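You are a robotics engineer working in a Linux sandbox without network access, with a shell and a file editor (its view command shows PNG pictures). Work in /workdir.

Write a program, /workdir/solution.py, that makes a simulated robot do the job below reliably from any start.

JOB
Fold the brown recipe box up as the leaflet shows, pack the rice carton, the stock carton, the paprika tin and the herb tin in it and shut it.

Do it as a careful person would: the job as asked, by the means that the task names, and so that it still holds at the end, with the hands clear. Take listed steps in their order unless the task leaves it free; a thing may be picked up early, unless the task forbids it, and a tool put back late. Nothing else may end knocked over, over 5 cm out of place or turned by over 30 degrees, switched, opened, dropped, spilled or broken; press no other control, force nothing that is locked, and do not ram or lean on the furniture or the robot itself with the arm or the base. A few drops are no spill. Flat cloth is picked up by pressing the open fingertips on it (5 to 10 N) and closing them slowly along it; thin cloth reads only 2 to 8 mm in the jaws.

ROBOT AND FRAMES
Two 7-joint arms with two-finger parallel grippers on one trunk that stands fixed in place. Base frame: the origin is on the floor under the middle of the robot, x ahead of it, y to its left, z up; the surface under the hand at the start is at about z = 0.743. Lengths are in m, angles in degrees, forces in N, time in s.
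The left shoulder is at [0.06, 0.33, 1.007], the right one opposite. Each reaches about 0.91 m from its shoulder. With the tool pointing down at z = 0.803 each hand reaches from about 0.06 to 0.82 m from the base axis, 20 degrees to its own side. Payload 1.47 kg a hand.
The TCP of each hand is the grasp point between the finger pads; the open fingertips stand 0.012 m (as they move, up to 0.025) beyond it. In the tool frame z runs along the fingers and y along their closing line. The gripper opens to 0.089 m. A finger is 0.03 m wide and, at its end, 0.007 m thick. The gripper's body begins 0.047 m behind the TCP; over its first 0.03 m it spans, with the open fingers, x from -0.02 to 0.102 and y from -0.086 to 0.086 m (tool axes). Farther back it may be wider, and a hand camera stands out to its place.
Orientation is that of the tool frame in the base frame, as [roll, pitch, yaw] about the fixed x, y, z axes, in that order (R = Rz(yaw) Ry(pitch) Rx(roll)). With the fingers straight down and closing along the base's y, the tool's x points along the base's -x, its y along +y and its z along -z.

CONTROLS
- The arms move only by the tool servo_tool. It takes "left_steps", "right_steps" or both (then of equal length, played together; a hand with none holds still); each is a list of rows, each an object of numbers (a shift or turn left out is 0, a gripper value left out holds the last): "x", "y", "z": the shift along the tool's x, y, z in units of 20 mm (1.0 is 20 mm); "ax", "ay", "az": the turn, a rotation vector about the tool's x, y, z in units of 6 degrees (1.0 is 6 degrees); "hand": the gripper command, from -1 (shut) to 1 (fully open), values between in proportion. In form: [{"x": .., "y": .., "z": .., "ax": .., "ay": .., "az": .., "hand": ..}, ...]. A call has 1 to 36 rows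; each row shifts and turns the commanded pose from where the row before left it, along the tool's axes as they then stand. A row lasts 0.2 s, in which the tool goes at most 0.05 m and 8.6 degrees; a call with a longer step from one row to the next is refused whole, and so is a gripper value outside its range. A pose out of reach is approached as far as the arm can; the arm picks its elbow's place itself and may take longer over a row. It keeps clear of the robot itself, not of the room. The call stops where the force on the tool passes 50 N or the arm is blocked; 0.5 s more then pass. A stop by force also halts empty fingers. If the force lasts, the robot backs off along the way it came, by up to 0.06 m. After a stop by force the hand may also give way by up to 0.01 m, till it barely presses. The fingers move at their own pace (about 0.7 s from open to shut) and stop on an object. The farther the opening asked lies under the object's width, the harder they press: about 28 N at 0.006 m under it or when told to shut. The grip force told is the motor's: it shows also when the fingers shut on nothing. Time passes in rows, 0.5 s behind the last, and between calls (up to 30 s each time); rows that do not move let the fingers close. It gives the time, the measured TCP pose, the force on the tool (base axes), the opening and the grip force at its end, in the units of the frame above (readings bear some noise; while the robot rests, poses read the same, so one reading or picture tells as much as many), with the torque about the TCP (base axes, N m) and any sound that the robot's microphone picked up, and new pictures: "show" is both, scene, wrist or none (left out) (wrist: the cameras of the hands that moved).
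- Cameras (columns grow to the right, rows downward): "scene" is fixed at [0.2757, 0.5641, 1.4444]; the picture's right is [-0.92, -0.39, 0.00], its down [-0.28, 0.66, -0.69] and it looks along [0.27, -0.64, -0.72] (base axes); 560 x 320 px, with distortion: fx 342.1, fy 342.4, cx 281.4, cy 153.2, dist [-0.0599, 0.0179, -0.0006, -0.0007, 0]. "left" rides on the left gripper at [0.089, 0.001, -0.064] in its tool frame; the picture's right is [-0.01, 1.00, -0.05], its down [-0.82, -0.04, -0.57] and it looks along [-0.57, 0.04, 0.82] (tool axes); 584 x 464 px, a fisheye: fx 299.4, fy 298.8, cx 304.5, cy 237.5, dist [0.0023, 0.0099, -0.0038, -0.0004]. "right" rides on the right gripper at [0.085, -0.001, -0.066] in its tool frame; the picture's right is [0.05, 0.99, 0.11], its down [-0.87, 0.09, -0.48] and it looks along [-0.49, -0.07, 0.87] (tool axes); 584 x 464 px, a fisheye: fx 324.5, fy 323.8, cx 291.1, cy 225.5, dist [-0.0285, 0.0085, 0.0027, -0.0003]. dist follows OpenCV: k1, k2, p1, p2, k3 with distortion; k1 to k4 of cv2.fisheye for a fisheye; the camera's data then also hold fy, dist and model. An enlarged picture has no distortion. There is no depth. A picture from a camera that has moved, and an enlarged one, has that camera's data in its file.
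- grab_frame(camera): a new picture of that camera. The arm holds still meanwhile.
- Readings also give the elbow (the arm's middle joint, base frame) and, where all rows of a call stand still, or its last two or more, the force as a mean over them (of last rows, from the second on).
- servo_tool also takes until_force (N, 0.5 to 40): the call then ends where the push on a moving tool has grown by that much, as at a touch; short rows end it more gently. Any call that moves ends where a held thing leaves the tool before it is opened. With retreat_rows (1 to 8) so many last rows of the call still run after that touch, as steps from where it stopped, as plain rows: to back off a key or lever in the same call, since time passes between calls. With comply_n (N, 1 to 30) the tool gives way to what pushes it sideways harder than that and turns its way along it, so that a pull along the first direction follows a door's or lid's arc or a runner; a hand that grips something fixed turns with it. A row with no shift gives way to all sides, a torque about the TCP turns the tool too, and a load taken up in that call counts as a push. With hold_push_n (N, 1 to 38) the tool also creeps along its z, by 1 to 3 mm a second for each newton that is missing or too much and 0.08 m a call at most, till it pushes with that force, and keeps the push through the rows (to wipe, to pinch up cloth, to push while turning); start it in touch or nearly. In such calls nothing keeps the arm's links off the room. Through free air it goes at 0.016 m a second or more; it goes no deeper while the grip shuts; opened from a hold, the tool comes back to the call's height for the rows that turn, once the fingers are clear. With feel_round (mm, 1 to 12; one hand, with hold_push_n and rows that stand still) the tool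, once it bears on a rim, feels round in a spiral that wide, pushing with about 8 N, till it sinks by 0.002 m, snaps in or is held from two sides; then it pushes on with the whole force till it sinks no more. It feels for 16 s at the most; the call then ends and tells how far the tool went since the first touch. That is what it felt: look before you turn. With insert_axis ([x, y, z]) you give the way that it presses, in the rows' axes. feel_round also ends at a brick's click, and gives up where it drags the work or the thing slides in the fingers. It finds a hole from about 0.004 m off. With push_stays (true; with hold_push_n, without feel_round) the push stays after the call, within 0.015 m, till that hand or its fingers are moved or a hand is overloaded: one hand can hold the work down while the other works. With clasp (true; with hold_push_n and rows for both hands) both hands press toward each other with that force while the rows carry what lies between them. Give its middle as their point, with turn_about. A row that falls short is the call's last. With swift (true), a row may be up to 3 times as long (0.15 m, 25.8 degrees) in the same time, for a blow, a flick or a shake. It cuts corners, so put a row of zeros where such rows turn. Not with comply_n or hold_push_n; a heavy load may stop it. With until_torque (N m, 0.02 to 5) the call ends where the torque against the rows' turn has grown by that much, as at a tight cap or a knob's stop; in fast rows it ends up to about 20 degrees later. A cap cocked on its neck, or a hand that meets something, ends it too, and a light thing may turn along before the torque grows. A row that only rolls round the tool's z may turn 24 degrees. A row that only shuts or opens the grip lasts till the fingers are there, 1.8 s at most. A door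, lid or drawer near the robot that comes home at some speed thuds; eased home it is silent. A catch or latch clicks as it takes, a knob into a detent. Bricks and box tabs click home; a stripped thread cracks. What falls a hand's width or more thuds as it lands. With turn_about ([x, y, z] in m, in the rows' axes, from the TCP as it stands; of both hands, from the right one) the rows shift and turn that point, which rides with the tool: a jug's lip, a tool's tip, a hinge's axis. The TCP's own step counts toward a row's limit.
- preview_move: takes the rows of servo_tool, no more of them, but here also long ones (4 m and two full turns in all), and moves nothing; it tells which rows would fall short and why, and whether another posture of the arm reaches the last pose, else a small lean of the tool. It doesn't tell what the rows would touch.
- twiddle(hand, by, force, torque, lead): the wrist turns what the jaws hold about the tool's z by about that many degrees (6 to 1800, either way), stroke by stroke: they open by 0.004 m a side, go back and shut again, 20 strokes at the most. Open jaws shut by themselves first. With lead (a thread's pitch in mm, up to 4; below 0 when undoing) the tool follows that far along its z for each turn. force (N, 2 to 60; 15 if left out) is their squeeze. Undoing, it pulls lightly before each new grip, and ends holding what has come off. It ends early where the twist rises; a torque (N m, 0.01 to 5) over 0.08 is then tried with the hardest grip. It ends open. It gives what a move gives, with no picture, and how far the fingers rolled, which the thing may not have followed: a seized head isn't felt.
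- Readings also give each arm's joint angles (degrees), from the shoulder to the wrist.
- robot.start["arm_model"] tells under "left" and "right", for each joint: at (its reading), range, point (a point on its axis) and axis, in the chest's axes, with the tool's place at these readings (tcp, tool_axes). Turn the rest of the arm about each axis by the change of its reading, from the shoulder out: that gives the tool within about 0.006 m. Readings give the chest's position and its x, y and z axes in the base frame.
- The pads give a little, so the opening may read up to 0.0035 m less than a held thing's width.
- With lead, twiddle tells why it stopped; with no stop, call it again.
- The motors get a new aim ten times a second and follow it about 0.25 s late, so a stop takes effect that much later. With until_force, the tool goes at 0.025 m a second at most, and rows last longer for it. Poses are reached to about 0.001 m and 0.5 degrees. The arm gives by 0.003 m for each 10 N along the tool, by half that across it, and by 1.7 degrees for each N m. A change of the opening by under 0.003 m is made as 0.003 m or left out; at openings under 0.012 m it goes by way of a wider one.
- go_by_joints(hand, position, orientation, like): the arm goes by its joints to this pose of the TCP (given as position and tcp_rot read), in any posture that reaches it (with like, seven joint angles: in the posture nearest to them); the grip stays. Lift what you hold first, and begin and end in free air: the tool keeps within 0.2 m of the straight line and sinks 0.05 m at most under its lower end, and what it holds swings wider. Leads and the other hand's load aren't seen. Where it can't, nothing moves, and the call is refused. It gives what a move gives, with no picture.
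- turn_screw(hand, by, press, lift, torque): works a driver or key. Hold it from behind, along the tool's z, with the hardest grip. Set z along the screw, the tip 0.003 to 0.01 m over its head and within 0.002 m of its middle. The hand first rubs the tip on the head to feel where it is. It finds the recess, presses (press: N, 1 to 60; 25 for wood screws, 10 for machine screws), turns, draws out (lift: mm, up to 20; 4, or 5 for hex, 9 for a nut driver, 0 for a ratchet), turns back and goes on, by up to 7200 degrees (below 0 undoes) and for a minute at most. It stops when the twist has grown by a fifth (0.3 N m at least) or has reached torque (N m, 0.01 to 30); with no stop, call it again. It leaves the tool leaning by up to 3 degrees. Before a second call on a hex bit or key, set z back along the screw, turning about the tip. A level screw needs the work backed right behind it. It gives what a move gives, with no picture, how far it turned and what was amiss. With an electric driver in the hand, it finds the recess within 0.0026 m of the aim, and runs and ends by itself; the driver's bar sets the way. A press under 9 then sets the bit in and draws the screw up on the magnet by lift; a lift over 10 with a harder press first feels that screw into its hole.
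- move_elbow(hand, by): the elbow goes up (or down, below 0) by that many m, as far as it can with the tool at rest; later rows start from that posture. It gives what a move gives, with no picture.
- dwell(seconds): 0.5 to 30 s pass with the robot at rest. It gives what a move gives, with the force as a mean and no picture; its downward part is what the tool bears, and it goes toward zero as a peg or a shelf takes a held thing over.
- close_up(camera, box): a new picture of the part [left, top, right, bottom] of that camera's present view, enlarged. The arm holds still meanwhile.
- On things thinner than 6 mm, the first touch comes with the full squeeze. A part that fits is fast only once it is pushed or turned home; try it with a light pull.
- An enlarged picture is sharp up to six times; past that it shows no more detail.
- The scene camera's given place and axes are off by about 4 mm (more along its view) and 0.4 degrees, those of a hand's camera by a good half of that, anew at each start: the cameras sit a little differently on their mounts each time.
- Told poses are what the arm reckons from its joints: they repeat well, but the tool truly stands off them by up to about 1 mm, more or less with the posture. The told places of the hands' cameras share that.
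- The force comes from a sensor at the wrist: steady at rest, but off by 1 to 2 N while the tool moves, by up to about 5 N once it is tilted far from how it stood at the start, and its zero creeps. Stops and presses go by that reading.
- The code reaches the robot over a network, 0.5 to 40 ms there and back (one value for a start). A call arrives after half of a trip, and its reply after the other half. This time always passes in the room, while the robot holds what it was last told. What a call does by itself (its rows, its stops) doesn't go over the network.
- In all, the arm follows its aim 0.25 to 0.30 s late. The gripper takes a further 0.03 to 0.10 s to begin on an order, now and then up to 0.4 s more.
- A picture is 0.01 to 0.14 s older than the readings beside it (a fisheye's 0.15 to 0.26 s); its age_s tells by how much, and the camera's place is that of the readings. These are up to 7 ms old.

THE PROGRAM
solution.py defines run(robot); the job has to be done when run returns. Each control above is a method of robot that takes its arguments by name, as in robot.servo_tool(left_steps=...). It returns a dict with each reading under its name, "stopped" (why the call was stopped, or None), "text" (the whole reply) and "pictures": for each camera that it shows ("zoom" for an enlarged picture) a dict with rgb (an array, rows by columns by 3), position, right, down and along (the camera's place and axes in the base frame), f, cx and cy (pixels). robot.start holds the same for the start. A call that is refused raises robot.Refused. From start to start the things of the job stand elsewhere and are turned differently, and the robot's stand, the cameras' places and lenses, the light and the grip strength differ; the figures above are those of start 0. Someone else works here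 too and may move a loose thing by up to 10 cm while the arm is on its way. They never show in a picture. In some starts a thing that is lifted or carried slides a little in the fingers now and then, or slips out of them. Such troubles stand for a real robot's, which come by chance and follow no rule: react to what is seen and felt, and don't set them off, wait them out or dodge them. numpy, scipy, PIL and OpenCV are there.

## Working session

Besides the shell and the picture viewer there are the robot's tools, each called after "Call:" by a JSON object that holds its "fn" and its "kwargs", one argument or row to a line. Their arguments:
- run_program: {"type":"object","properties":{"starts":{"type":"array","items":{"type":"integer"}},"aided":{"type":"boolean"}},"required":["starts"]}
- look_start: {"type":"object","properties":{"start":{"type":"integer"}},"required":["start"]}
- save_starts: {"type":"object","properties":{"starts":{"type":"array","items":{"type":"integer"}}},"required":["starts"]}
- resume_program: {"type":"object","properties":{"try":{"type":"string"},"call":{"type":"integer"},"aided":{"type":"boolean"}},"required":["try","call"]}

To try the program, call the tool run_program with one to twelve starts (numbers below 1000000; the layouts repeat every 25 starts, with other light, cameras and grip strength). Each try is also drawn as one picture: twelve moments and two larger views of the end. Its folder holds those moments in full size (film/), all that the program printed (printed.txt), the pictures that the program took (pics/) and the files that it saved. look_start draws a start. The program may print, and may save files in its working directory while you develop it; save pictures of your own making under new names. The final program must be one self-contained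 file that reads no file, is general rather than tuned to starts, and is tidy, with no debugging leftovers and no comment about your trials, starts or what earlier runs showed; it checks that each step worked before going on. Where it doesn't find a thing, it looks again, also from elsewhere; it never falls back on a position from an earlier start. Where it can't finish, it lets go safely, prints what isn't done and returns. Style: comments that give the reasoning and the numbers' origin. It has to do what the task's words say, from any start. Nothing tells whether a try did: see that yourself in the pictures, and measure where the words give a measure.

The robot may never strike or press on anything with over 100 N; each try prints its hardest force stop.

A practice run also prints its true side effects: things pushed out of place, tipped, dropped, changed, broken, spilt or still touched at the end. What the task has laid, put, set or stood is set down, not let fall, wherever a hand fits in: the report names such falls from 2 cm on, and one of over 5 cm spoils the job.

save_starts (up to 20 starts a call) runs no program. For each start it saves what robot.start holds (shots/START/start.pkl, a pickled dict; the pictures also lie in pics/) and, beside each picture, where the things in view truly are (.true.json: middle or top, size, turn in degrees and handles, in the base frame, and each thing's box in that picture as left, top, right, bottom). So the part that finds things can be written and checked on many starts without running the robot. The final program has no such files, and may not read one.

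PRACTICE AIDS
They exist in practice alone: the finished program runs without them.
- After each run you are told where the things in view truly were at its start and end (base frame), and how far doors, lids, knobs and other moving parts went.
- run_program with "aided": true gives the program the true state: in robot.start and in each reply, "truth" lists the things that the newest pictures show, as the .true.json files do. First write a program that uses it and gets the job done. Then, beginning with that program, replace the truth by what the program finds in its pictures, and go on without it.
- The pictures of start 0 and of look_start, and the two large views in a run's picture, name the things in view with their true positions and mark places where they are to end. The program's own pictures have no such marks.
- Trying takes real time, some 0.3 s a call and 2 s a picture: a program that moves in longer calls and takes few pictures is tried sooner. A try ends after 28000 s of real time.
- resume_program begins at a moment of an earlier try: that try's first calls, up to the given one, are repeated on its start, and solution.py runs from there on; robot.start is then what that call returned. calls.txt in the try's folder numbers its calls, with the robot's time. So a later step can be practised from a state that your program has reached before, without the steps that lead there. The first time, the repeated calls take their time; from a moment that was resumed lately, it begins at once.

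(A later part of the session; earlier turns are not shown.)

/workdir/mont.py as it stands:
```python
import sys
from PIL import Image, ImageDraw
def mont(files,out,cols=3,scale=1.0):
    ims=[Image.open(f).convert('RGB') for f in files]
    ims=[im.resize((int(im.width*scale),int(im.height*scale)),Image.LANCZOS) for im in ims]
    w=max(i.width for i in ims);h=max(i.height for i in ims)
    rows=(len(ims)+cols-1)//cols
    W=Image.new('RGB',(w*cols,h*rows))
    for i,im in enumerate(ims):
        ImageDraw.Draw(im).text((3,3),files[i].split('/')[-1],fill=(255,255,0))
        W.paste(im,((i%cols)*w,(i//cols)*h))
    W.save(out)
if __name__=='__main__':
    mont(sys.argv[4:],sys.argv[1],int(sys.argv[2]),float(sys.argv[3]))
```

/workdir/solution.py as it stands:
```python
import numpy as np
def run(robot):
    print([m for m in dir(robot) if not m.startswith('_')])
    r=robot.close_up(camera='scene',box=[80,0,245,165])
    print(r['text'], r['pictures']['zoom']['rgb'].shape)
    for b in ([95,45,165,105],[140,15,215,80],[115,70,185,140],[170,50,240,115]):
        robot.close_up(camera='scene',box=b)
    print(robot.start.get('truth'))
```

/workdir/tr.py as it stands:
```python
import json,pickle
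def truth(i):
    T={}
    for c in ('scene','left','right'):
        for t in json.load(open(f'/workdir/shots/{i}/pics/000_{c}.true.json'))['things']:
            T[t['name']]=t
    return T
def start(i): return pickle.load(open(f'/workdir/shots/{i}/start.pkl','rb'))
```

View /workdir/v/a.png

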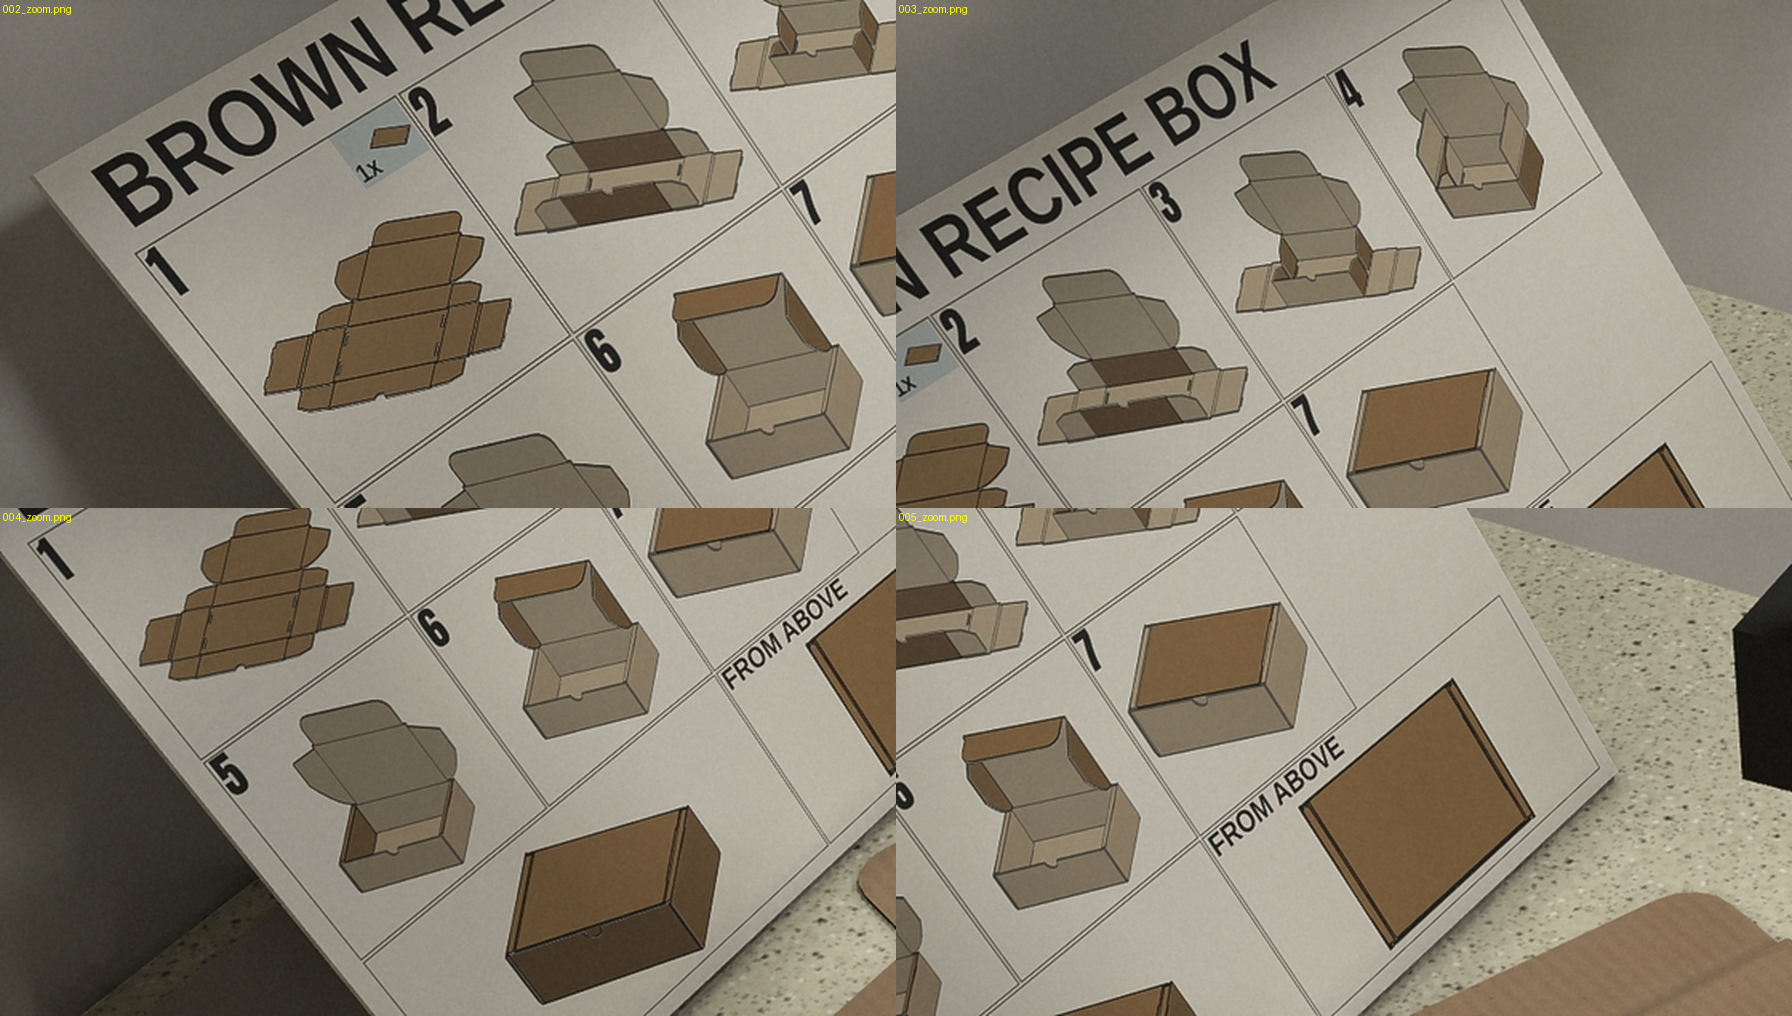

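```bash
cd /workdir && which gcc g++ cc clang; python3 -V; python3 -c "
import importlib
for m in ['mujoco','matplotlib','numba','torch','sklearn','skimage','trimesh']:
    try: importlib.import_module(m); print(m,'yes')
    except Exception as e: print(m,'no')
"
python3 -c "
from tr import *
import numpy as np
np.set_printoptions(precision=1,suppress=True,linewidth=200)
for i in range(25):
    T=truth(i); b=T['brown recipe box']; c=np.array(b['centre'])
    P='brown recipe box '
    if P+'right inner wall' in T and P+'left inner wall' in T:
        d=np.array(T[P+'right inner wall']['pivot'])-T[P+'left inner wall']['pivot']; a=np.arctan2(d[1],d[0])
    else: a=np.radians(b['yaw'])
    R=np.array([[np.cos(a),np.sin(a)],[-np.sin(a),np.cos(a)]])
    f=lambda n,k='pivot': (R@(np.array(T[P+n][k]).ravel()-c)[:2]*1000).round().astype(int) if P+n in T else None
    print(i,b['size'][:2],round(np.degrees(a)+90),'row',f('right outer wall'),'top',f('right wall top'),'in',f('right inner wall'),f('right inner wall','centre'),'fw',f('front wall'),f('front wall','centre'),'ear',f('right front ear'),f('right front ear','centre'),'lid',f('lid'),'tuck',f('tuck flap'),f('tuck flap','centre'),'wing',f('left lid wing'),f('left lid wing','centre'))
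"
```

```text
Python 3.13.15
mujoco yes
matplotlib no
numba no
torch no
sklearn no
skimage no
trimesh no
0 [0.211, 0.131] -28 row [106   0] top [169   1] in [176   1] [206   1] fw [  0 -65] [  0 -96] ear [103 -97] [132 -95] lid None tuck None None wing None None
1 [0.216, 0.145] 13 row [108   0] top [172   0] in [179   1] [210   1] fw [  0 -73] [  -1 -103] ear [ 104 -106] [ 137 -103] lid None tuck None None wing None None
2 [0.225, 0.136] 9 row [112   0] top [176   0] in [183   0] [215   0] fw [  0 -68] [   0 -100] ear [ 109 -101] [140 -99] lid None tuck None None wing None None
3 [0.215, 0.132] 36 row [107   0] top None in None None fw [  0 -67] [  -1 -100] ear [ 104 -100] [134 -98] lid None tuck None None wing [-97 195] [-122  199]
4 [0.223, 0.137] -9 row [111   0] top [169   0] in [176   0] [205   0] fw [  0 -69] [  0 -97] ear [108 -98] [139 -96] lid None tuck None None wing None None
5 [0.207, 0.133] 19 row [104   0] top [170   0] in [177   0] [211   0] fw None None ear [ 100 -101] [131 -99] lid None tuck None None wing [-93 197] [-119  200]
6 [0.201, 0.146] -26 row [101   0] top [161   0] in [167   0] [196   1] fw [  1 -73] [   0 -103] ear [  98 -103] [ 131 -102] lid None tuck None None wing None None
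7 [0.209, 0.14] -28 row [105   1] top [165   1] in [173   0] [202   1] fw [  0 -70] [   1 -100] ear [ 101 -100] [133 -98] lid None tuck None None wing None None
8 [0.215, 0.133] 32 row [108   1] top [165   0] in [173   0] [201   0] fw [  1 -67] [  1 -95] ear [104 -95] [135 -94] lid None tuck None None wing None None
9 [0.196, 0.137] -10 row [97  0] top [163   0] in [169   0] [202   0] fw [  0 -69] [  -1 -102] ear [  95 -102] [ 125 -100] lid None tuck None None wing None None
10 [0.221, 0.145] 4 row [110   0] top [175   0] in [183   0] [215   0] fw [ -1 -73] [   0 -105] ear [ 107 -107] [ 139 -104] lid None tuck None None wing None None
11 [0.219, 0.146] -3 row [109   0] top [176   0] in [183   0] [216   0] fw [ -1 -73] [  -1 -106] ear [ 106 -108] [ 139 -106] lid None tuck None None wing None None
12 [0.217, 0.146] 269 row [109   0] top [166   0] in [173   0] [201   0] fw [  0 -73] [   1 -102] ear [ 106 -102] [ 139 -101] lid [  1 130] tuck [  0 273] [  1 298] wing None None
13 [0.22, 0.139] 5 row [110   0] top [172   1] in [179   0] [210   1] fw [  0 -69] [   0 -100] ear [ 107 -101] [138 -99] lid None tuck None None wing None None
14 [0.221, 0.137] 23 row [111   1] top [174   0] in [181   1] [213   0] fw [  0 -68] [   0 -100] ear [ 107 -101] [137 -99] lid None tuck None None wing None None
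15 [0.226, 0.126] -23 row [113   0] top [177   0] in [183   1] [215   0] fw None None ear [110 -96] [138 -93] lid None tuck None None wing None None
16 [0.209, 0.146] 6 row [105   0] top [164   0] in [171   0] [200  -1] fw None None ear [ 101 -105] [ 134 -102] lid None tuck None None wing None None
17 [0.221, 0.132] -2 row [111   0] top [175   0] in [182   0] [213   0] fw [  0 -66] [  0 -98] ear [107 -99] [137 -97] lid None tuck None None wing None None
18 [0.223, 0.135] 4 row [111   0] top [170   0] in [177   0] [206   0] fw [  0 -68] [  0 -97] ear [108 -98] [138 -96] lid None tuck None None wing None None
19 [0.196, 0.134] -9 row [98  0] top [165  -1] in [172   0] [205  -1] fw [  0 -68] [   0 -101] ear [  95 -102] [ 125 -100] lid None tuck None None wing None None
20 [0.212, 0.128] -26 row [106   1] top [170   1] in [176   1] [208   1] fw [  0 -64] [  0 -96] ear [102 -96] [131 -94] lid [ -1 127] tuck None None wing None None
21 [0.21, 0.144] 133 row None top None in None None fw None None ear None None lid [  0 131] tuck [  1 272] [  1 299] wing [-93 201] [-115  203]
22 [0.211, 0.133] 12 row [105  -1] top [165   0] in [172   0] [201   0] fw None None ear [101 -97] [132 -96] lid None tuck None None wing [-94 190] [-116  193]
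23 [0.201, 0.132] -48 row [101   0] top [166   0] in [173   0] [206   0] fw [  1 -67] [  0 -99] ear None None lid [  0 131] tuck [ -1 261] [  0 290] wing None None
24 [0.208, 0.137] -2 row [104  -1] top [167   0] in [174  -1] [205  -1] fw [ -1 -69] [  -1 -100] ear [ 100 -101] [131 -99] lid None tuck None None wing None Nonewhich: no gcc in (/usr/local/sbin:/usr/local/bin:/usr/sbin:/usr/bin:/sbin:/bin)
which: no g++ in (/usr/local/sbin:/usr/local/bin:/usr/sbin:/usr/bin:/sbin:/bin)
which: no cc in (/usr/local/sbin:/usr/local/bin:/usr/sbin:/usr/bin:/sbin:/bin)
which: no clang in (/usr/local/sbin:/usr/local/bin:/usr/sbin:/usr/bin:/sbin:/bin)
```

```bash
cd /workdir && cat > cam.py <<'E'
import numpy as np, cv2, json
from PIL import Image
def load(f):
    p=json.load(open(f[:-4]+'.json')); p={k:(np.array(v) if isinstance(v,list) else v) for k,v in p.items()}
    p['rgb']=np.array(Image.open(f).convert('RGB')); return p
def project(p,P):
    P=np.asarray(P,float); d=P-p['position']
    x,y,z=d@p['right'],d@p['down'],d@p['along']
    k=p.get('dist'); m=p.get('model')
    if m=='fisheye':
        r=np.hypot(x,y)+1e-12; t=np.arctan2(r,z); t2=t*t
        s=t*(1+t2*(k[0]+t2*(k[1]+t2*(k[2]+t2*k[3]))))/r
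        u,v=x*s,y*s; ok=t<1.35
    else:
        ok=z>1e-3; z=np.where(ok,z,1); u,v=x/z,y/z
        if k is not None:
            r2=u*u+v*v; ok&=r2<1.6; s=1+r2*(k[0]+r2*(k[1]+r2*k[4]))
            u,v=u*s+2*k[2]*u*v+k[3]*(r2+2*u*u), v*s+k[2]*(r2+2*v*v)+2*k[3]*u*v
    uv=np.stack([p['f']*u+p['cx'],p.get('fy',p['f'])*v+p['cy']],-1)
    return np.where(ok[...,None],uv,-1e4)
def ortho(p,z,x0=0.25,x1=1.0,y0=-0.55,y1=0.55,res=0.001):
    X,Y=np.meshgrid(np.arange(x1,x0,-res),np.arange(y1,y0,-res),indexing='ij')
    uv=project(p,np.stack([X,Y,np.full_like(X,z)],-1)).astype(np.float32)
    return cv2.remap(p['rgb'],uv[...,0],uv[...,1],cv2.INTER_CUBIC)
E
python3 -c "
from tr import *; from cam import *
rows=[]
for i in range(25):
    s=start(i); z=truth(i)['brown recipe box']['foot_top_z'][1]
    im=ortho(s['pictures']['scene'],z,0.2,1.1,-0.6,0.6,0.003)
    for x in (0.3,0.4,0.5,0.6,0.7,0.8,0.9):
        r=int((1.1-x)/0.003); im[r,::4]=(255,0,0)
    im[::4,200]=(255,0,0)
    cv2.putText(im,str(i),(5,20),0,0.7,(255,255,0),2)
    rows.append(im)
Image.fromarray(np.vstack([np.hstack(rows[i*5:i*5+5]) for i in range(5)])).save('v/a.png')
"
```

```text
(no output)
```

View /workdir/v/a.png

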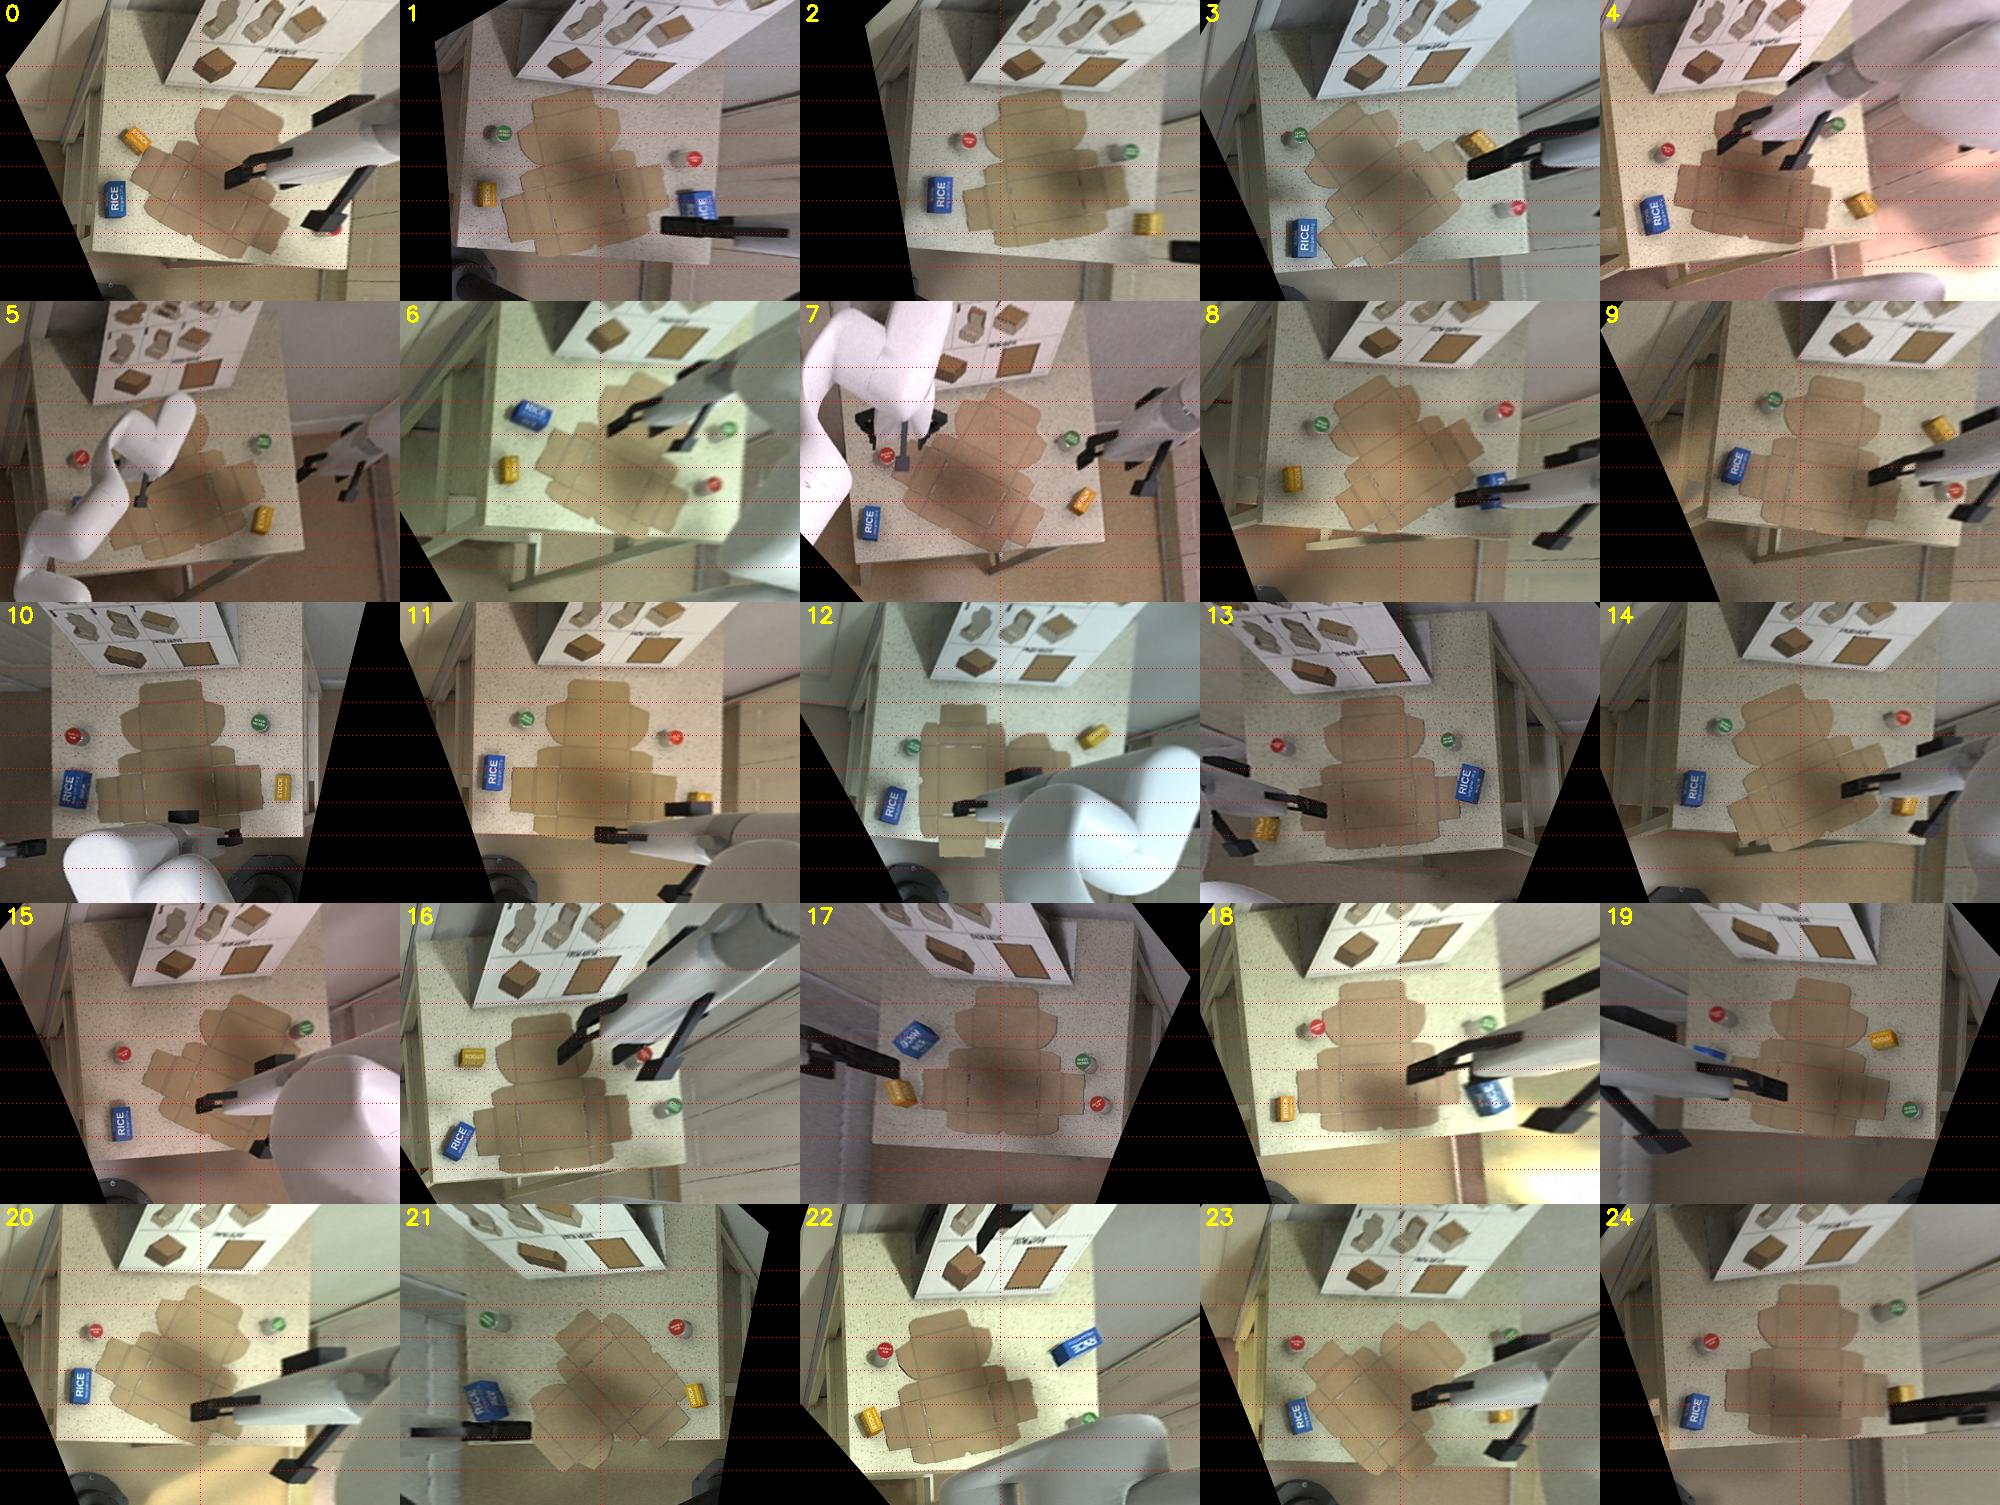

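```bash
cd /workdir && python3 -c "import mujoco; print(mujoco.__version__)"; mkdir -p src exp && cat > exp/base.py <<'E'
import numpy as np, cv2, pickle
from scipy.spatial.transform import Rotation as Rot
np.set_printoptions(precision=4, suppress=True, linewidth=200)
HANDS=('left','right')
def unit(v):
    v=np.asarray(v,float); return v/np.linalg.norm(v)
def rot(axis,deg): return Rot.from_rotvec(unit(axis)*np.radians(deg)).as_matrix()
def frame(z,x):
    z=unit(z); x=np.asarray(x,float); x=unit(x-z*(x@z)); return np.column_stack([x,np.cross(z,x),z])
DOWN=frame([0,0,-1],[-1,0,0])
class Rig:
    def __init__(s,robot):
        s.robot=robot; s.r=robot.start; s.n=0
    def pose(s,h):
        return np.array(s.r[h+'_position']), Rot.from_euler('xyz',s.r[h+'_tcp_rot'],degrees=True).as_matrix()
    def force(s,h): return np.array(s.r[h+'_force'])
    def rows(s,h,poses):
        p,R=s.pose(h); out=[]
        for q,Q,g in poses:
            d=R.T@(q-p)/0.02; a=np.degrees(Rot.from_matrix(R.T@Q).as_rotvec())/6
            row=dict(zip(('x','y','z','ax','ay','az'),map(float,[*d,*a])))
            if g is not None: row['hand']=float(np.clip(g/0.089*2-1,-1,1))
            out.append(row); p,R=q,Q
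        return out
    def play(s,paths,**kw):
        n=max(len(v) for v in paths.values())
        paths={h:list(v)+[v[-1]]*(n-len(v)) for h,v in paths.items()}
        for i in range(0,n,36):
            s.r=s.robot.servo_tool(**{h+'_steps':s.rows(h,v[i:i+36]) for h,v in paths.items()},**kw); s.n+=1
            if s.r['stopped']:
                print('call',s.n,'STOP',s.r['stopped']); break
        return s.r
    def line(s,a,b,g=None,step=0.04,turn=8,n=1):
        (p,R),(q,Q)=a[:2],b[:2]; q=np.asarray(q,float); w=Rot.from_matrix(R.T@Q).as_rotvec()
        n=int(max(n,np.ceil(np.linalg.norm(q-p)/step),np.ceil(np.degrees(np.linalg.norm(w))/turn)))
        return [(p+(q-p)*k/n,R@Rot.from_rotvec(w*k/n).as_matrix(),g) for k in range(1,n+1)]
    def go(s,h,p,R=None,g=None,step=0.04,**kw):
        a=s.pose(h)
        return s.play({h:s.line(a,(p,a[1] if R is None else R),g,step)},**kw)
    def go2(s,l,r,step=0.04,**kw):
        return s.play({h:s.line(s.pose(h),t,t[2] if len(t)>2 else None,step) for h,t in zip(HANDS,(l,r))},**kw)
    def pic(s,c):
        s.n+=1; r=s.robot.grab_frame(camera=c); s.truth=r.get('truth'); return r['pictures'][c]
    def zoom(s,c,box):
        s.n+=1; r=s.robot.close_up(camera=c,box=[int(b) for b in box]); s.truth=r.get('truth'); return r['pictures']['zoom']
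    def say(s,h,tag=''):
        r=s.r; print(s.n,tag,'t',r['time_s'],h,r[h+'_position'],r[h+'_tcp_rot'],'F',r[h+'_force'],'w',r[h+'_width'],r.get('sound',''))
E
cat > exp/e1.py <<'E'
def run(robot):
    g=Rig(robot)
    # side view of right gripper from left camera
    g.go2(([0.45,0.05,1.0],frame([0,-np.cos(0.6),-np.sin(0.6)],[0,0,-1])@np.eye(3) if False else DOWN,0.089),([0.45,-0.3,1.0],DOWN,0.089))
    print(g.r['text']); print(list(g.r))
    R=rot([0,1,0],30)@DOWN
    for p in ([0.5,0.12,0.92],[0.68,-0.05,0.92]):
        g.go('left',p,R); g.say('left'); g.pic('left'); g.zoom('left',[120,40,480,330])
    g.go2(([0.45,0.13,1.0],rot([0,0,1],-90)@rot([0,1,0],-55)@DOWN,0.089),([0.45,-0.1,0.97],rot([0,0,1],90)@DOWN,0.089))
    g.say('left');g.say('right'); g.pic('left'); g.zoom('left',[150,80,450,320])
    g.go('right',[0.45,-0.1,0.97],g=0); g.say('right');g.zoom('left',[190,120,410,295])
    g.go('right',[0.45,-0.1,0.97],DOWN,g=0); g.say('right');g.zoom('left',[120,30,480,320]); g.pic('left');g.pic('scene')
    for w in (0.01,0.02,0.04,0.06,0.08):
        g.go('right',[0.45,-0.1,0.97],g=w); g.say('right')
E
cat exp/base.py exp/e1.py > solution.py
```

```text
3.10.0
```

Call:
{"fn": "run_program", "kwargs": {
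  "starts": [24]
}}

```text
start 24: the program ran to its end; ended at 18 s after 21 calls; force stops 0; side effects: none; picture: runs/004_start24/film.png
truly, at the start (base frame, m): brown recipe box middle [0.54, -0.01, 0.74], turned -92.0 degrees; rice carton middle [0.478, 0.331, 0.754], turned -102.0 degrees; brown recipe box inside top [0.544, -0.01, 0.742], turned -92.0 degrees; stock carton middle [0.523, -0.268, 0.751], turned -84.0 degrees; paprika tin middle [0.677, 0.293, 0.753], turned -62.0 degrees; herb tin middle [0.773, -0.233, 0.753], turned -84.0 degrees; brown recipe box right front ear middle [0.437, -0.138, 0.74], turned to -0.0 degrees (shut 90.0, open 0.0); brown recipe box right outer wall middle [0.536, -0.146, 0.74], turned to 0.0 degrees (shut 90.0, open 0.0); brown recipe box right wall top middle [0.534, -0.181, 0.74], turned to 0.0 degrees (shut 90.0, open 0.0); brown recipe box front wall middle [0.44, -0.006, 0.74], turned to 0.0 degrees (shut 90.0, open 0.0); brown recipe box right inner wall middle [0.533, -0.215, 0.74], turned to 0.0 degrees (shut 90.0, open 0.0); brown recipe box right back ear middle [0.634, -0.144, 0.74], turned to 0.0 degrees (shut 90.0, open 0.0); brown recipe box left front ear middle [0.445, 0.125, 0.74], turned to -0.0 degrees (shut 90.0, open 0.0); brown recipe box back wall middle [0.64, -0.013, 0.74], turned to -0.0 degrees (shut 90.0, open 0.0); brown recipe box left inner wall middle [0.546, 0.196, 0.74], turned to 0.0 degrees (shut 90.0, open 0.0); brown recipe box left wall top middle [0.545, 0.161, 0.74], turned to 0.0 degrees (shut 90.0, open 0.0)
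truly, at the end (base frame, m): brown recipe box middle [0.54, -0.01, 0.74], turned -92.0 degrees; rice carton middle [0.478, 0.331, 0.754], turned -102.0 degrees; brown recipe box inside top [0.544, -0.01, 0.742], turned -92.0 degrees; stock carton middle [0.523, -0.268, 0.751], turned -84.0 degrees; paprika tin middle [0.677, 0.293, 0.753], turned -62.0 degrees; herb tin middle [0.773, -0.233, 0.753], turned -84.0 degrees; brown recipe box right front ear middle [0.437, -0.138, 0.74], turned to -0.0 degrees (shut 90.0, open 0.0); brown recipe box left front ear middle [0.445, 0.125, 0.74], turned to -0.0 degrees (shut 90.0, open 0.0); brown recipe box left outer wall middle [0.544, 0.126, 0.74], turned to 0.0 degrees (shut 90.0, open 0.0); brown recipe box front wall middle [0.44, -0.006, 0.74], turned to 0.0 degrees (shut 90.0, open 0.0); brown recipe box right outer wall middle [0.536, -0.146, 0.74], turned to 0.0 degrees (shut 90.0, open 0.0); brown recipe box left wall top middle [0.545, 0.161, 0.74], turned to 0.0 degrees (shut 90.0, open 0.0); brown recipe box right wall top middle [0.534, -0.181, 0.74], turned to 0.0 degrees (shut 90.0, open 0.0); brown recipe box left inner wall middle [0.546, 0.196, 0.74], turned to 0.0 degrees (shut 90.0, open 0.0); brown recipe box right inner wall middle [0.533, -0.215, 0.74], turned to 0.0 degrees (shut 90.0, open 0.0); brown recipe box left back ear middle [0.643, 0.119, 0.74], turned to 0.0 degrees (shut 90.0, open 0.0)
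truly, parts that move: brown recipe box right front ear turns from 90 (shut) to 0 (open) degrees: -0 at the start, -0 to -0 on the way, -0 at the end; brown recipe box right outer wall turns from 90 (shut) to 0 (open) degrees: 0 at the start, 0 to 0 on the way, 0 at the end; brown recipe box right wall top turns from 90 (shut) to 0 (open) degrees: 0 at the start, 0 to 0 on the way, 0 at the end; brown recipe box front wall turns from 90 (shut) to 0 (open) degrees: 0 at the start, 0 to 0 on the way, 0 at the end; brown recipe box right inner wall turns from 90 (shut) to 0 (open) degrees: 0 at the start, 0 to 0 on the way, 0 at the end; brown recipe box right back ear turns from 90 (shut) to 0 (open) degrees: 0 at the start, 0 to 0 on the way, 0 at the end; brown recipe box left front ear turns from 90 (shut) to 0 (open) degrees: -0 at the start, -0 to -0 on the way, -0 at the end; brown recipe box back wall turns from 90 (shut) to 0 (open) degrees: -0 at the start, -0 to -0 on the way, -0 at the end
time_s: 1.6
left_position: [0.4499, 0.0502, 1.0006]
left_tcp_rot: [179.9, 0.0, -180.0]
left_force: [0.6, 0.4, 0.3]
left_torque: [-0.04, 0.06, 0.0]
left_width: 0.0888
left_grasp_force: 0.1
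left_joint angles: [67.4, 1.1, -31.9, 110.3, 0.5, 68.9, -144.8]
left_elbow: [0.105, 0.294, 1.2992]
right_position: [0.4497, -0.3, 0.9999]
right_tcp_rot: [179.9, 0.0, -179.9]
right_force: [0.0, 0.0, -0.1]
right_torque: [0.01, 0.02, 0.01]
right_width: 0.0888
right_grasp_force: 0.0
right_joint angles: [35.8, -18.6, -28.0, 128.1, -9.1, 68.7, -167.7]
right_elbow: [0.034, -0.379, 1.2991]
left joints allow a turn about the tool's z of: [30.0, -320.0]
right joints allow a turn about the tool's z of: [350.0, -10.0]
chest position: [-0.0001, -0.0, 1.0069]
chest axes: [[1.0, -0.0001, 0.0], [0.0001, 1.0, -0.0001], [0.0, 0.0001, 1.0]]
['stopped', 'text', 'time_s', 'left_position', 'left_tcp_rot', 'left_force', 'left_torque', 'left_width', 'left_grasp_force', 'left_joint angles', 'left_elbow', 'right_position', 'right_tcp_rot', 'right_force', 'right_torque', 'right_width', 'right_grasp_force', 'right_joint angles', 'right_elbow', "left joints allow a turn about the tool's z of", "right joints allow a turn about the tool's z of", 'chest position', 'chest axes', 'pictures']
2  t 3.0 left [0.4999, 0.1193, 0.9193] [-179.6, -29.8, 179.7] F [-0.9, 0.0, 0.0] w 0.0888 
5  t 4.5 left [0.5729, 0.0491, 0.9189] [179.9, -30.0, 179.8] F [-0.5, -0.5, 0.1] w 0.0888 
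8  t 8.2 left [0.4831, 0.108, 0.978] [-163.5, 33.1, 121.4] F [0.1, -0.2, -0.1] w 0.0888 
8  t 8.2 right [0.45, -0.1244, 0.9742] [-179.8, 0.2, -101.0] F [0.0, -0.3, -0.3] w 0.0888 
11  t 10.4 right [0.4497, -0.0995, 0.9691] [-180.0, -0.2, -100.8] F [-0.1, -0.4, 0.0] w 0.0 
13  t 13.0 right [0.4505, -0.1007, 0.9699] [180.0, 0.1, 179.9] F [-0.2, -0.2, -0.1] w 0.0 
17  t 14.1 right [0.4503, -0.0996, 0.97] [-180.0, 0.1, -179.9] F [-0.1, -0.2, -0.2] w 0.01 
18  t 15.1 right [0.4502, -0.0996, 0.97] [-180.0, 0.1, -179.9] F [0.1, -0.4, -0.1] w 0.02 
19  t 16.0 right [0.4491, -0.1001, 0.9702] [179.9, 0.1, -179.9] F [0.1, -0.1, -0.1] w 0.04 
20  t 17.0 right [0.45, -0.0996, 0.9699] [-180.0, 0.1, -179.9] F [0.1, -0.3, -0.1] w 0.06 
21  t 18.1 right [0.4505, -0.1005, 0.9701] [179.9, 0.1, -179.9] F [0.0, -0.2, -0.2] w 0.08
```

```bash
cd /workdir; ls runs/004_start24/pics/*.png; python3 mont.py v/a.png 3 1.1 runs/004_start24/pics/00[1-9]*.png runs/004_start24/pics/01*.png
```

```text
runs/004_start24/pics/000_left.png
runs/004_start24/pics/000_right.png
runs/004_start24/pics/000_scene.png
runs/004_start24/pics/003_left.png
runs/004_start24/pics/004_zoom.png
runs/004_start24/pics/006_left.png
runs/004_start24/pics/007_zoom.png
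runs/004_start24/pics/010_left.png
runs/004_start24/pics/011_zoom.png
runs/004_start24/pics/013_zoom.png
runs/004_start24/pics/015_zoom.png
runs/004_start24/pics/016_left.png
runs/004_start24/pics/017_scene.png
```

View /workdir/v/a.png

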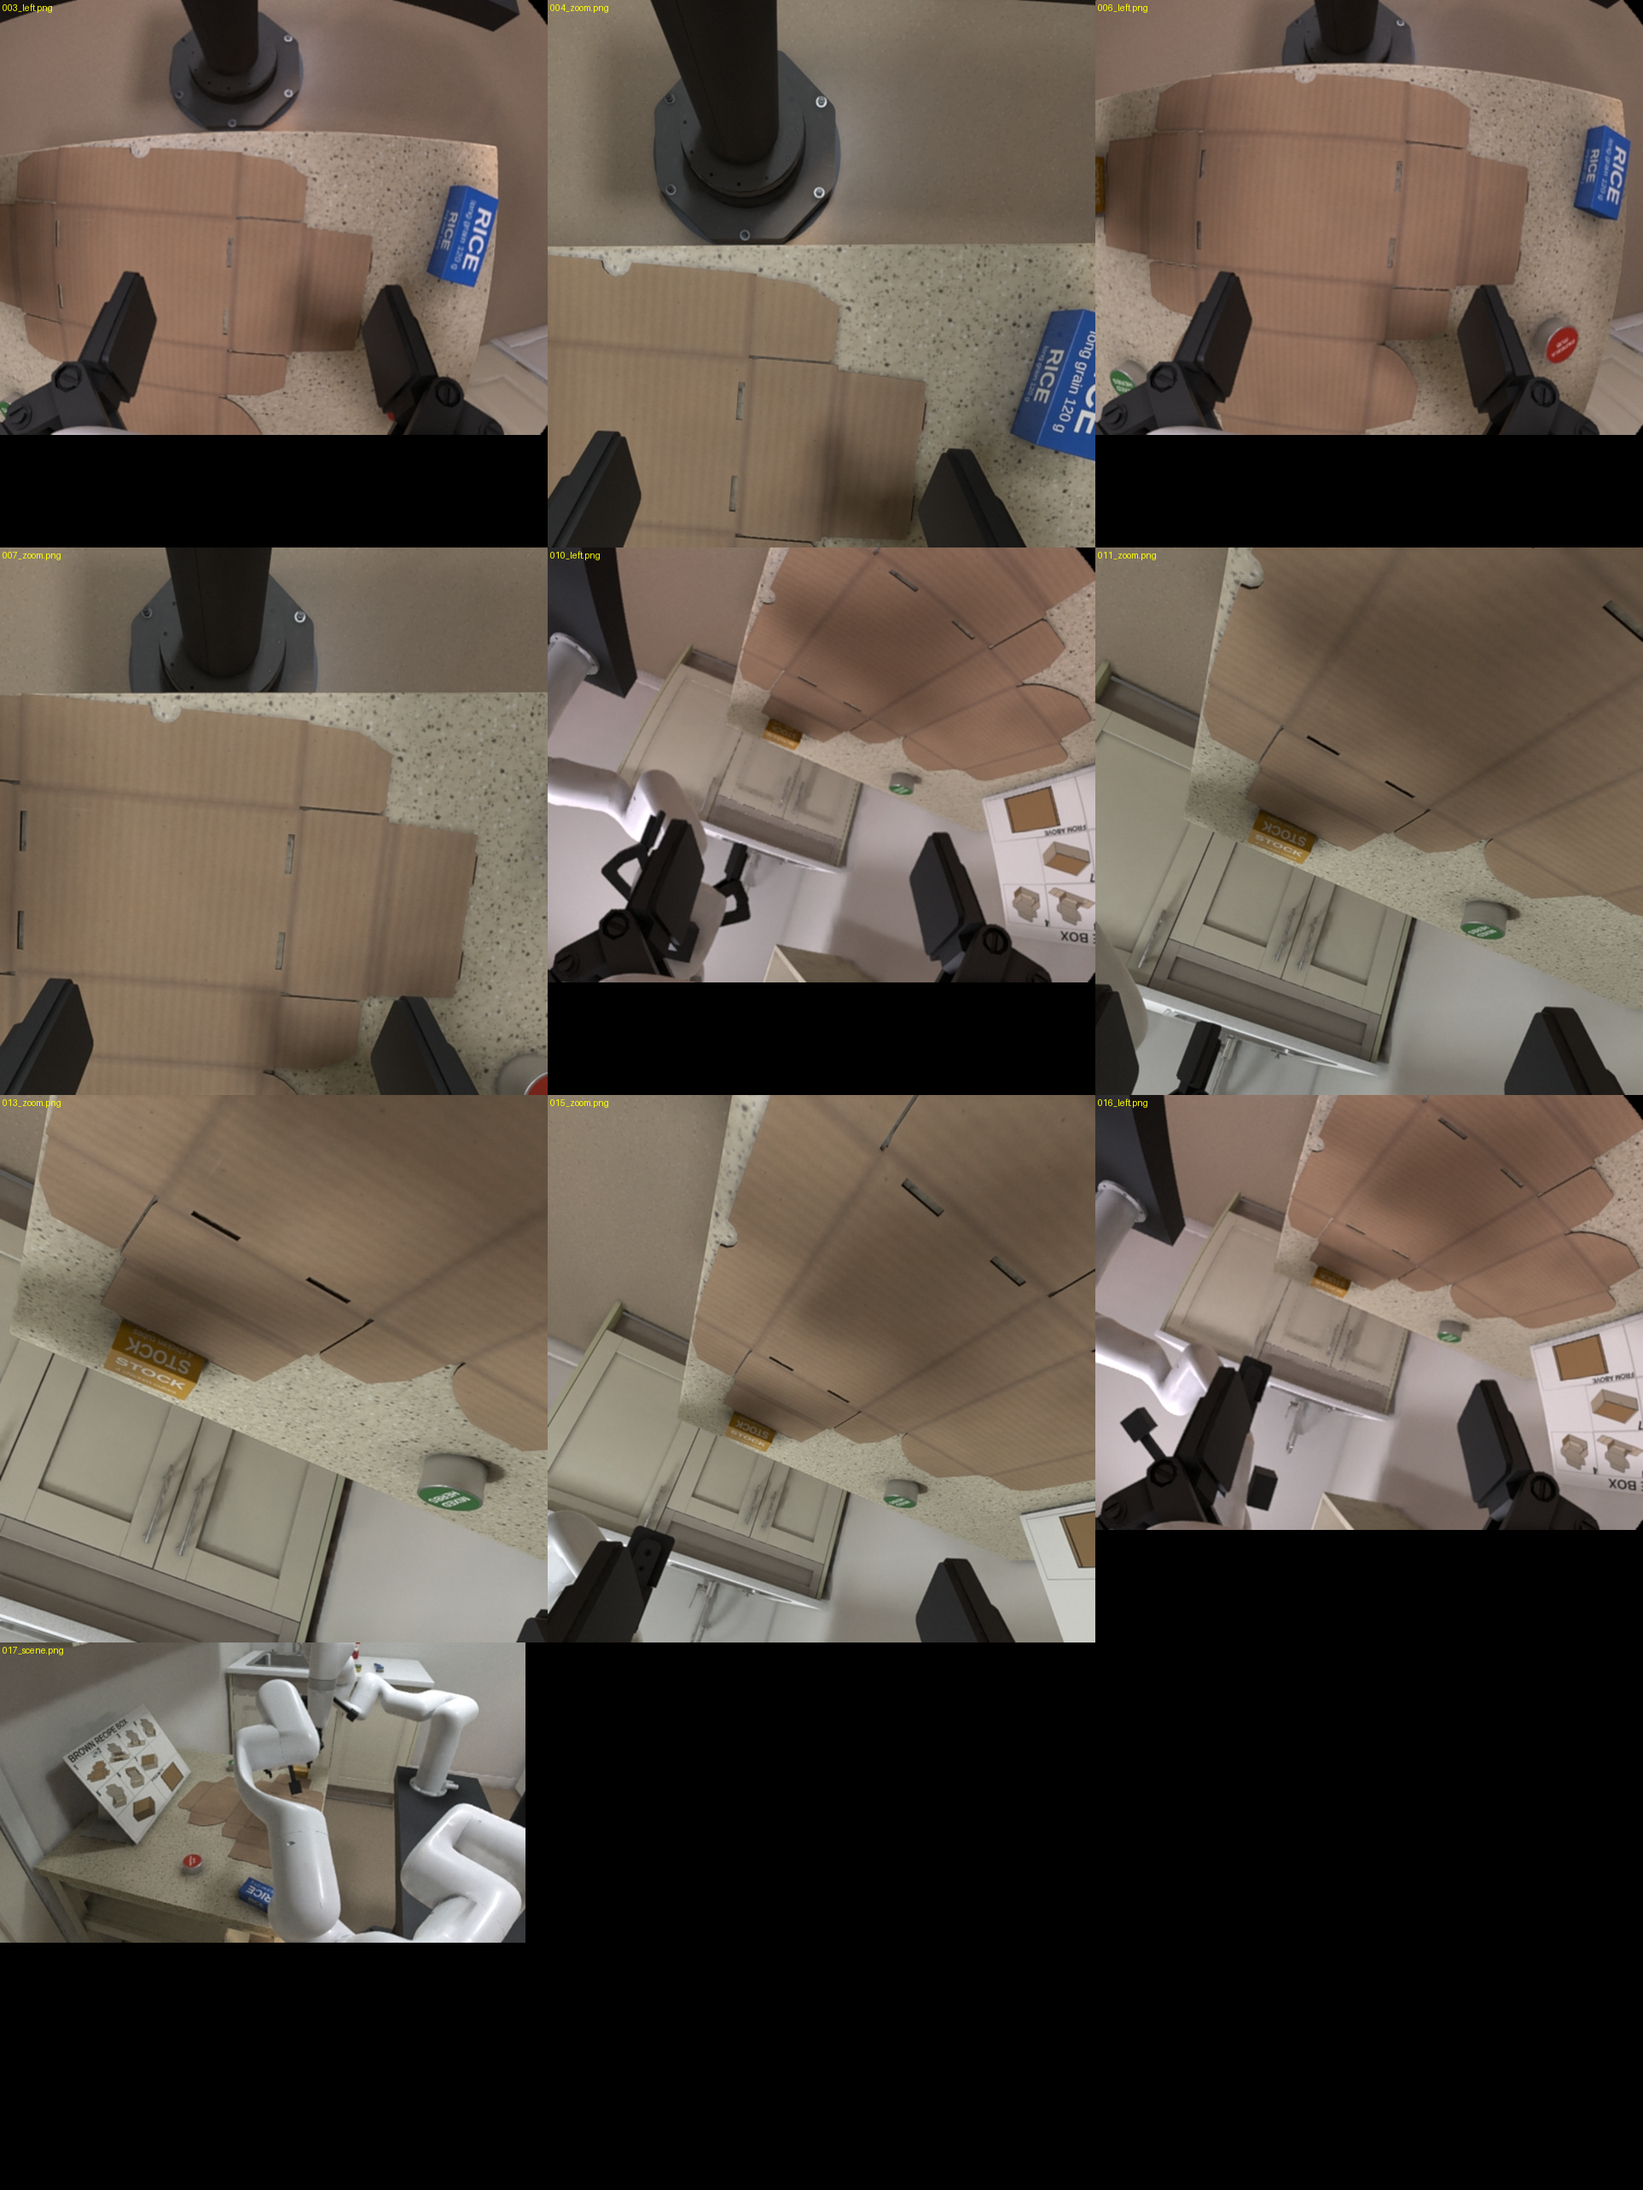

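```bash
cd /workdir && cat > exp/e2.py <<'E'
def run(robot):
    g=Rig(robot)
    def pv(h,p,R,tag):
        r=robot.preview_move(**{h+'_steps':g.rows(h,g.line(g.pose(h),(np.array(p),R),None,0.01,90)[:36])})
        print(tag,r['text'][:700], [k for k in r])
    g.go2(([0.5,0.2,1.0],DOWN,0.089),([0.45,-0.35,1.0],DOWN,0.089))
    R=rot([0,1,0],25)@DOWN
    g.go('left',[0.78,0,0.93],R); g.say('left'); print(g.r['text'][-400:]); g.pic('left'); g.zoom('left',[120,40,480,330])
    g.go('left',[0.65,0.1,0.93],R); g.say('left');  g.zoom('left',[120,40,480,330])
    g.go2(([0.5,0.2,0.9],DOWN,0.0),([0.5,-0.2,0.9],DOWN,0.0))
    g.go('right',[0.5,-0.05,0.9])
    pv('left',[0.5,-0.05,0.9],DOWN,'both down')
    g.go('left',[0.5,-0.05,0.9],step=0.02); print(g.r['text'])
    for a in (20,40):
        g.go('left',[0.5,0.2,0.9])
        g.go2(([0.5,0.2,0.9],rot([1,0,0],-a)@DOWN,0.0),([0.5,-0.05,0.9],rot([1,0,0],a)@DOWN,0.0))
        g.say('left');g.say('right')
        pv('left',[0.5,-0.05,0.9],rot([1,0,0],-a)@DOWN,'tilt %d'%a)
        g.go('left',[0.5,0.01,0.9],step=0.01); g.say('left'); g.pic('scene')
E
cat exp/base.py exp/e2.py > solution.py
```

```text
(no output)
```

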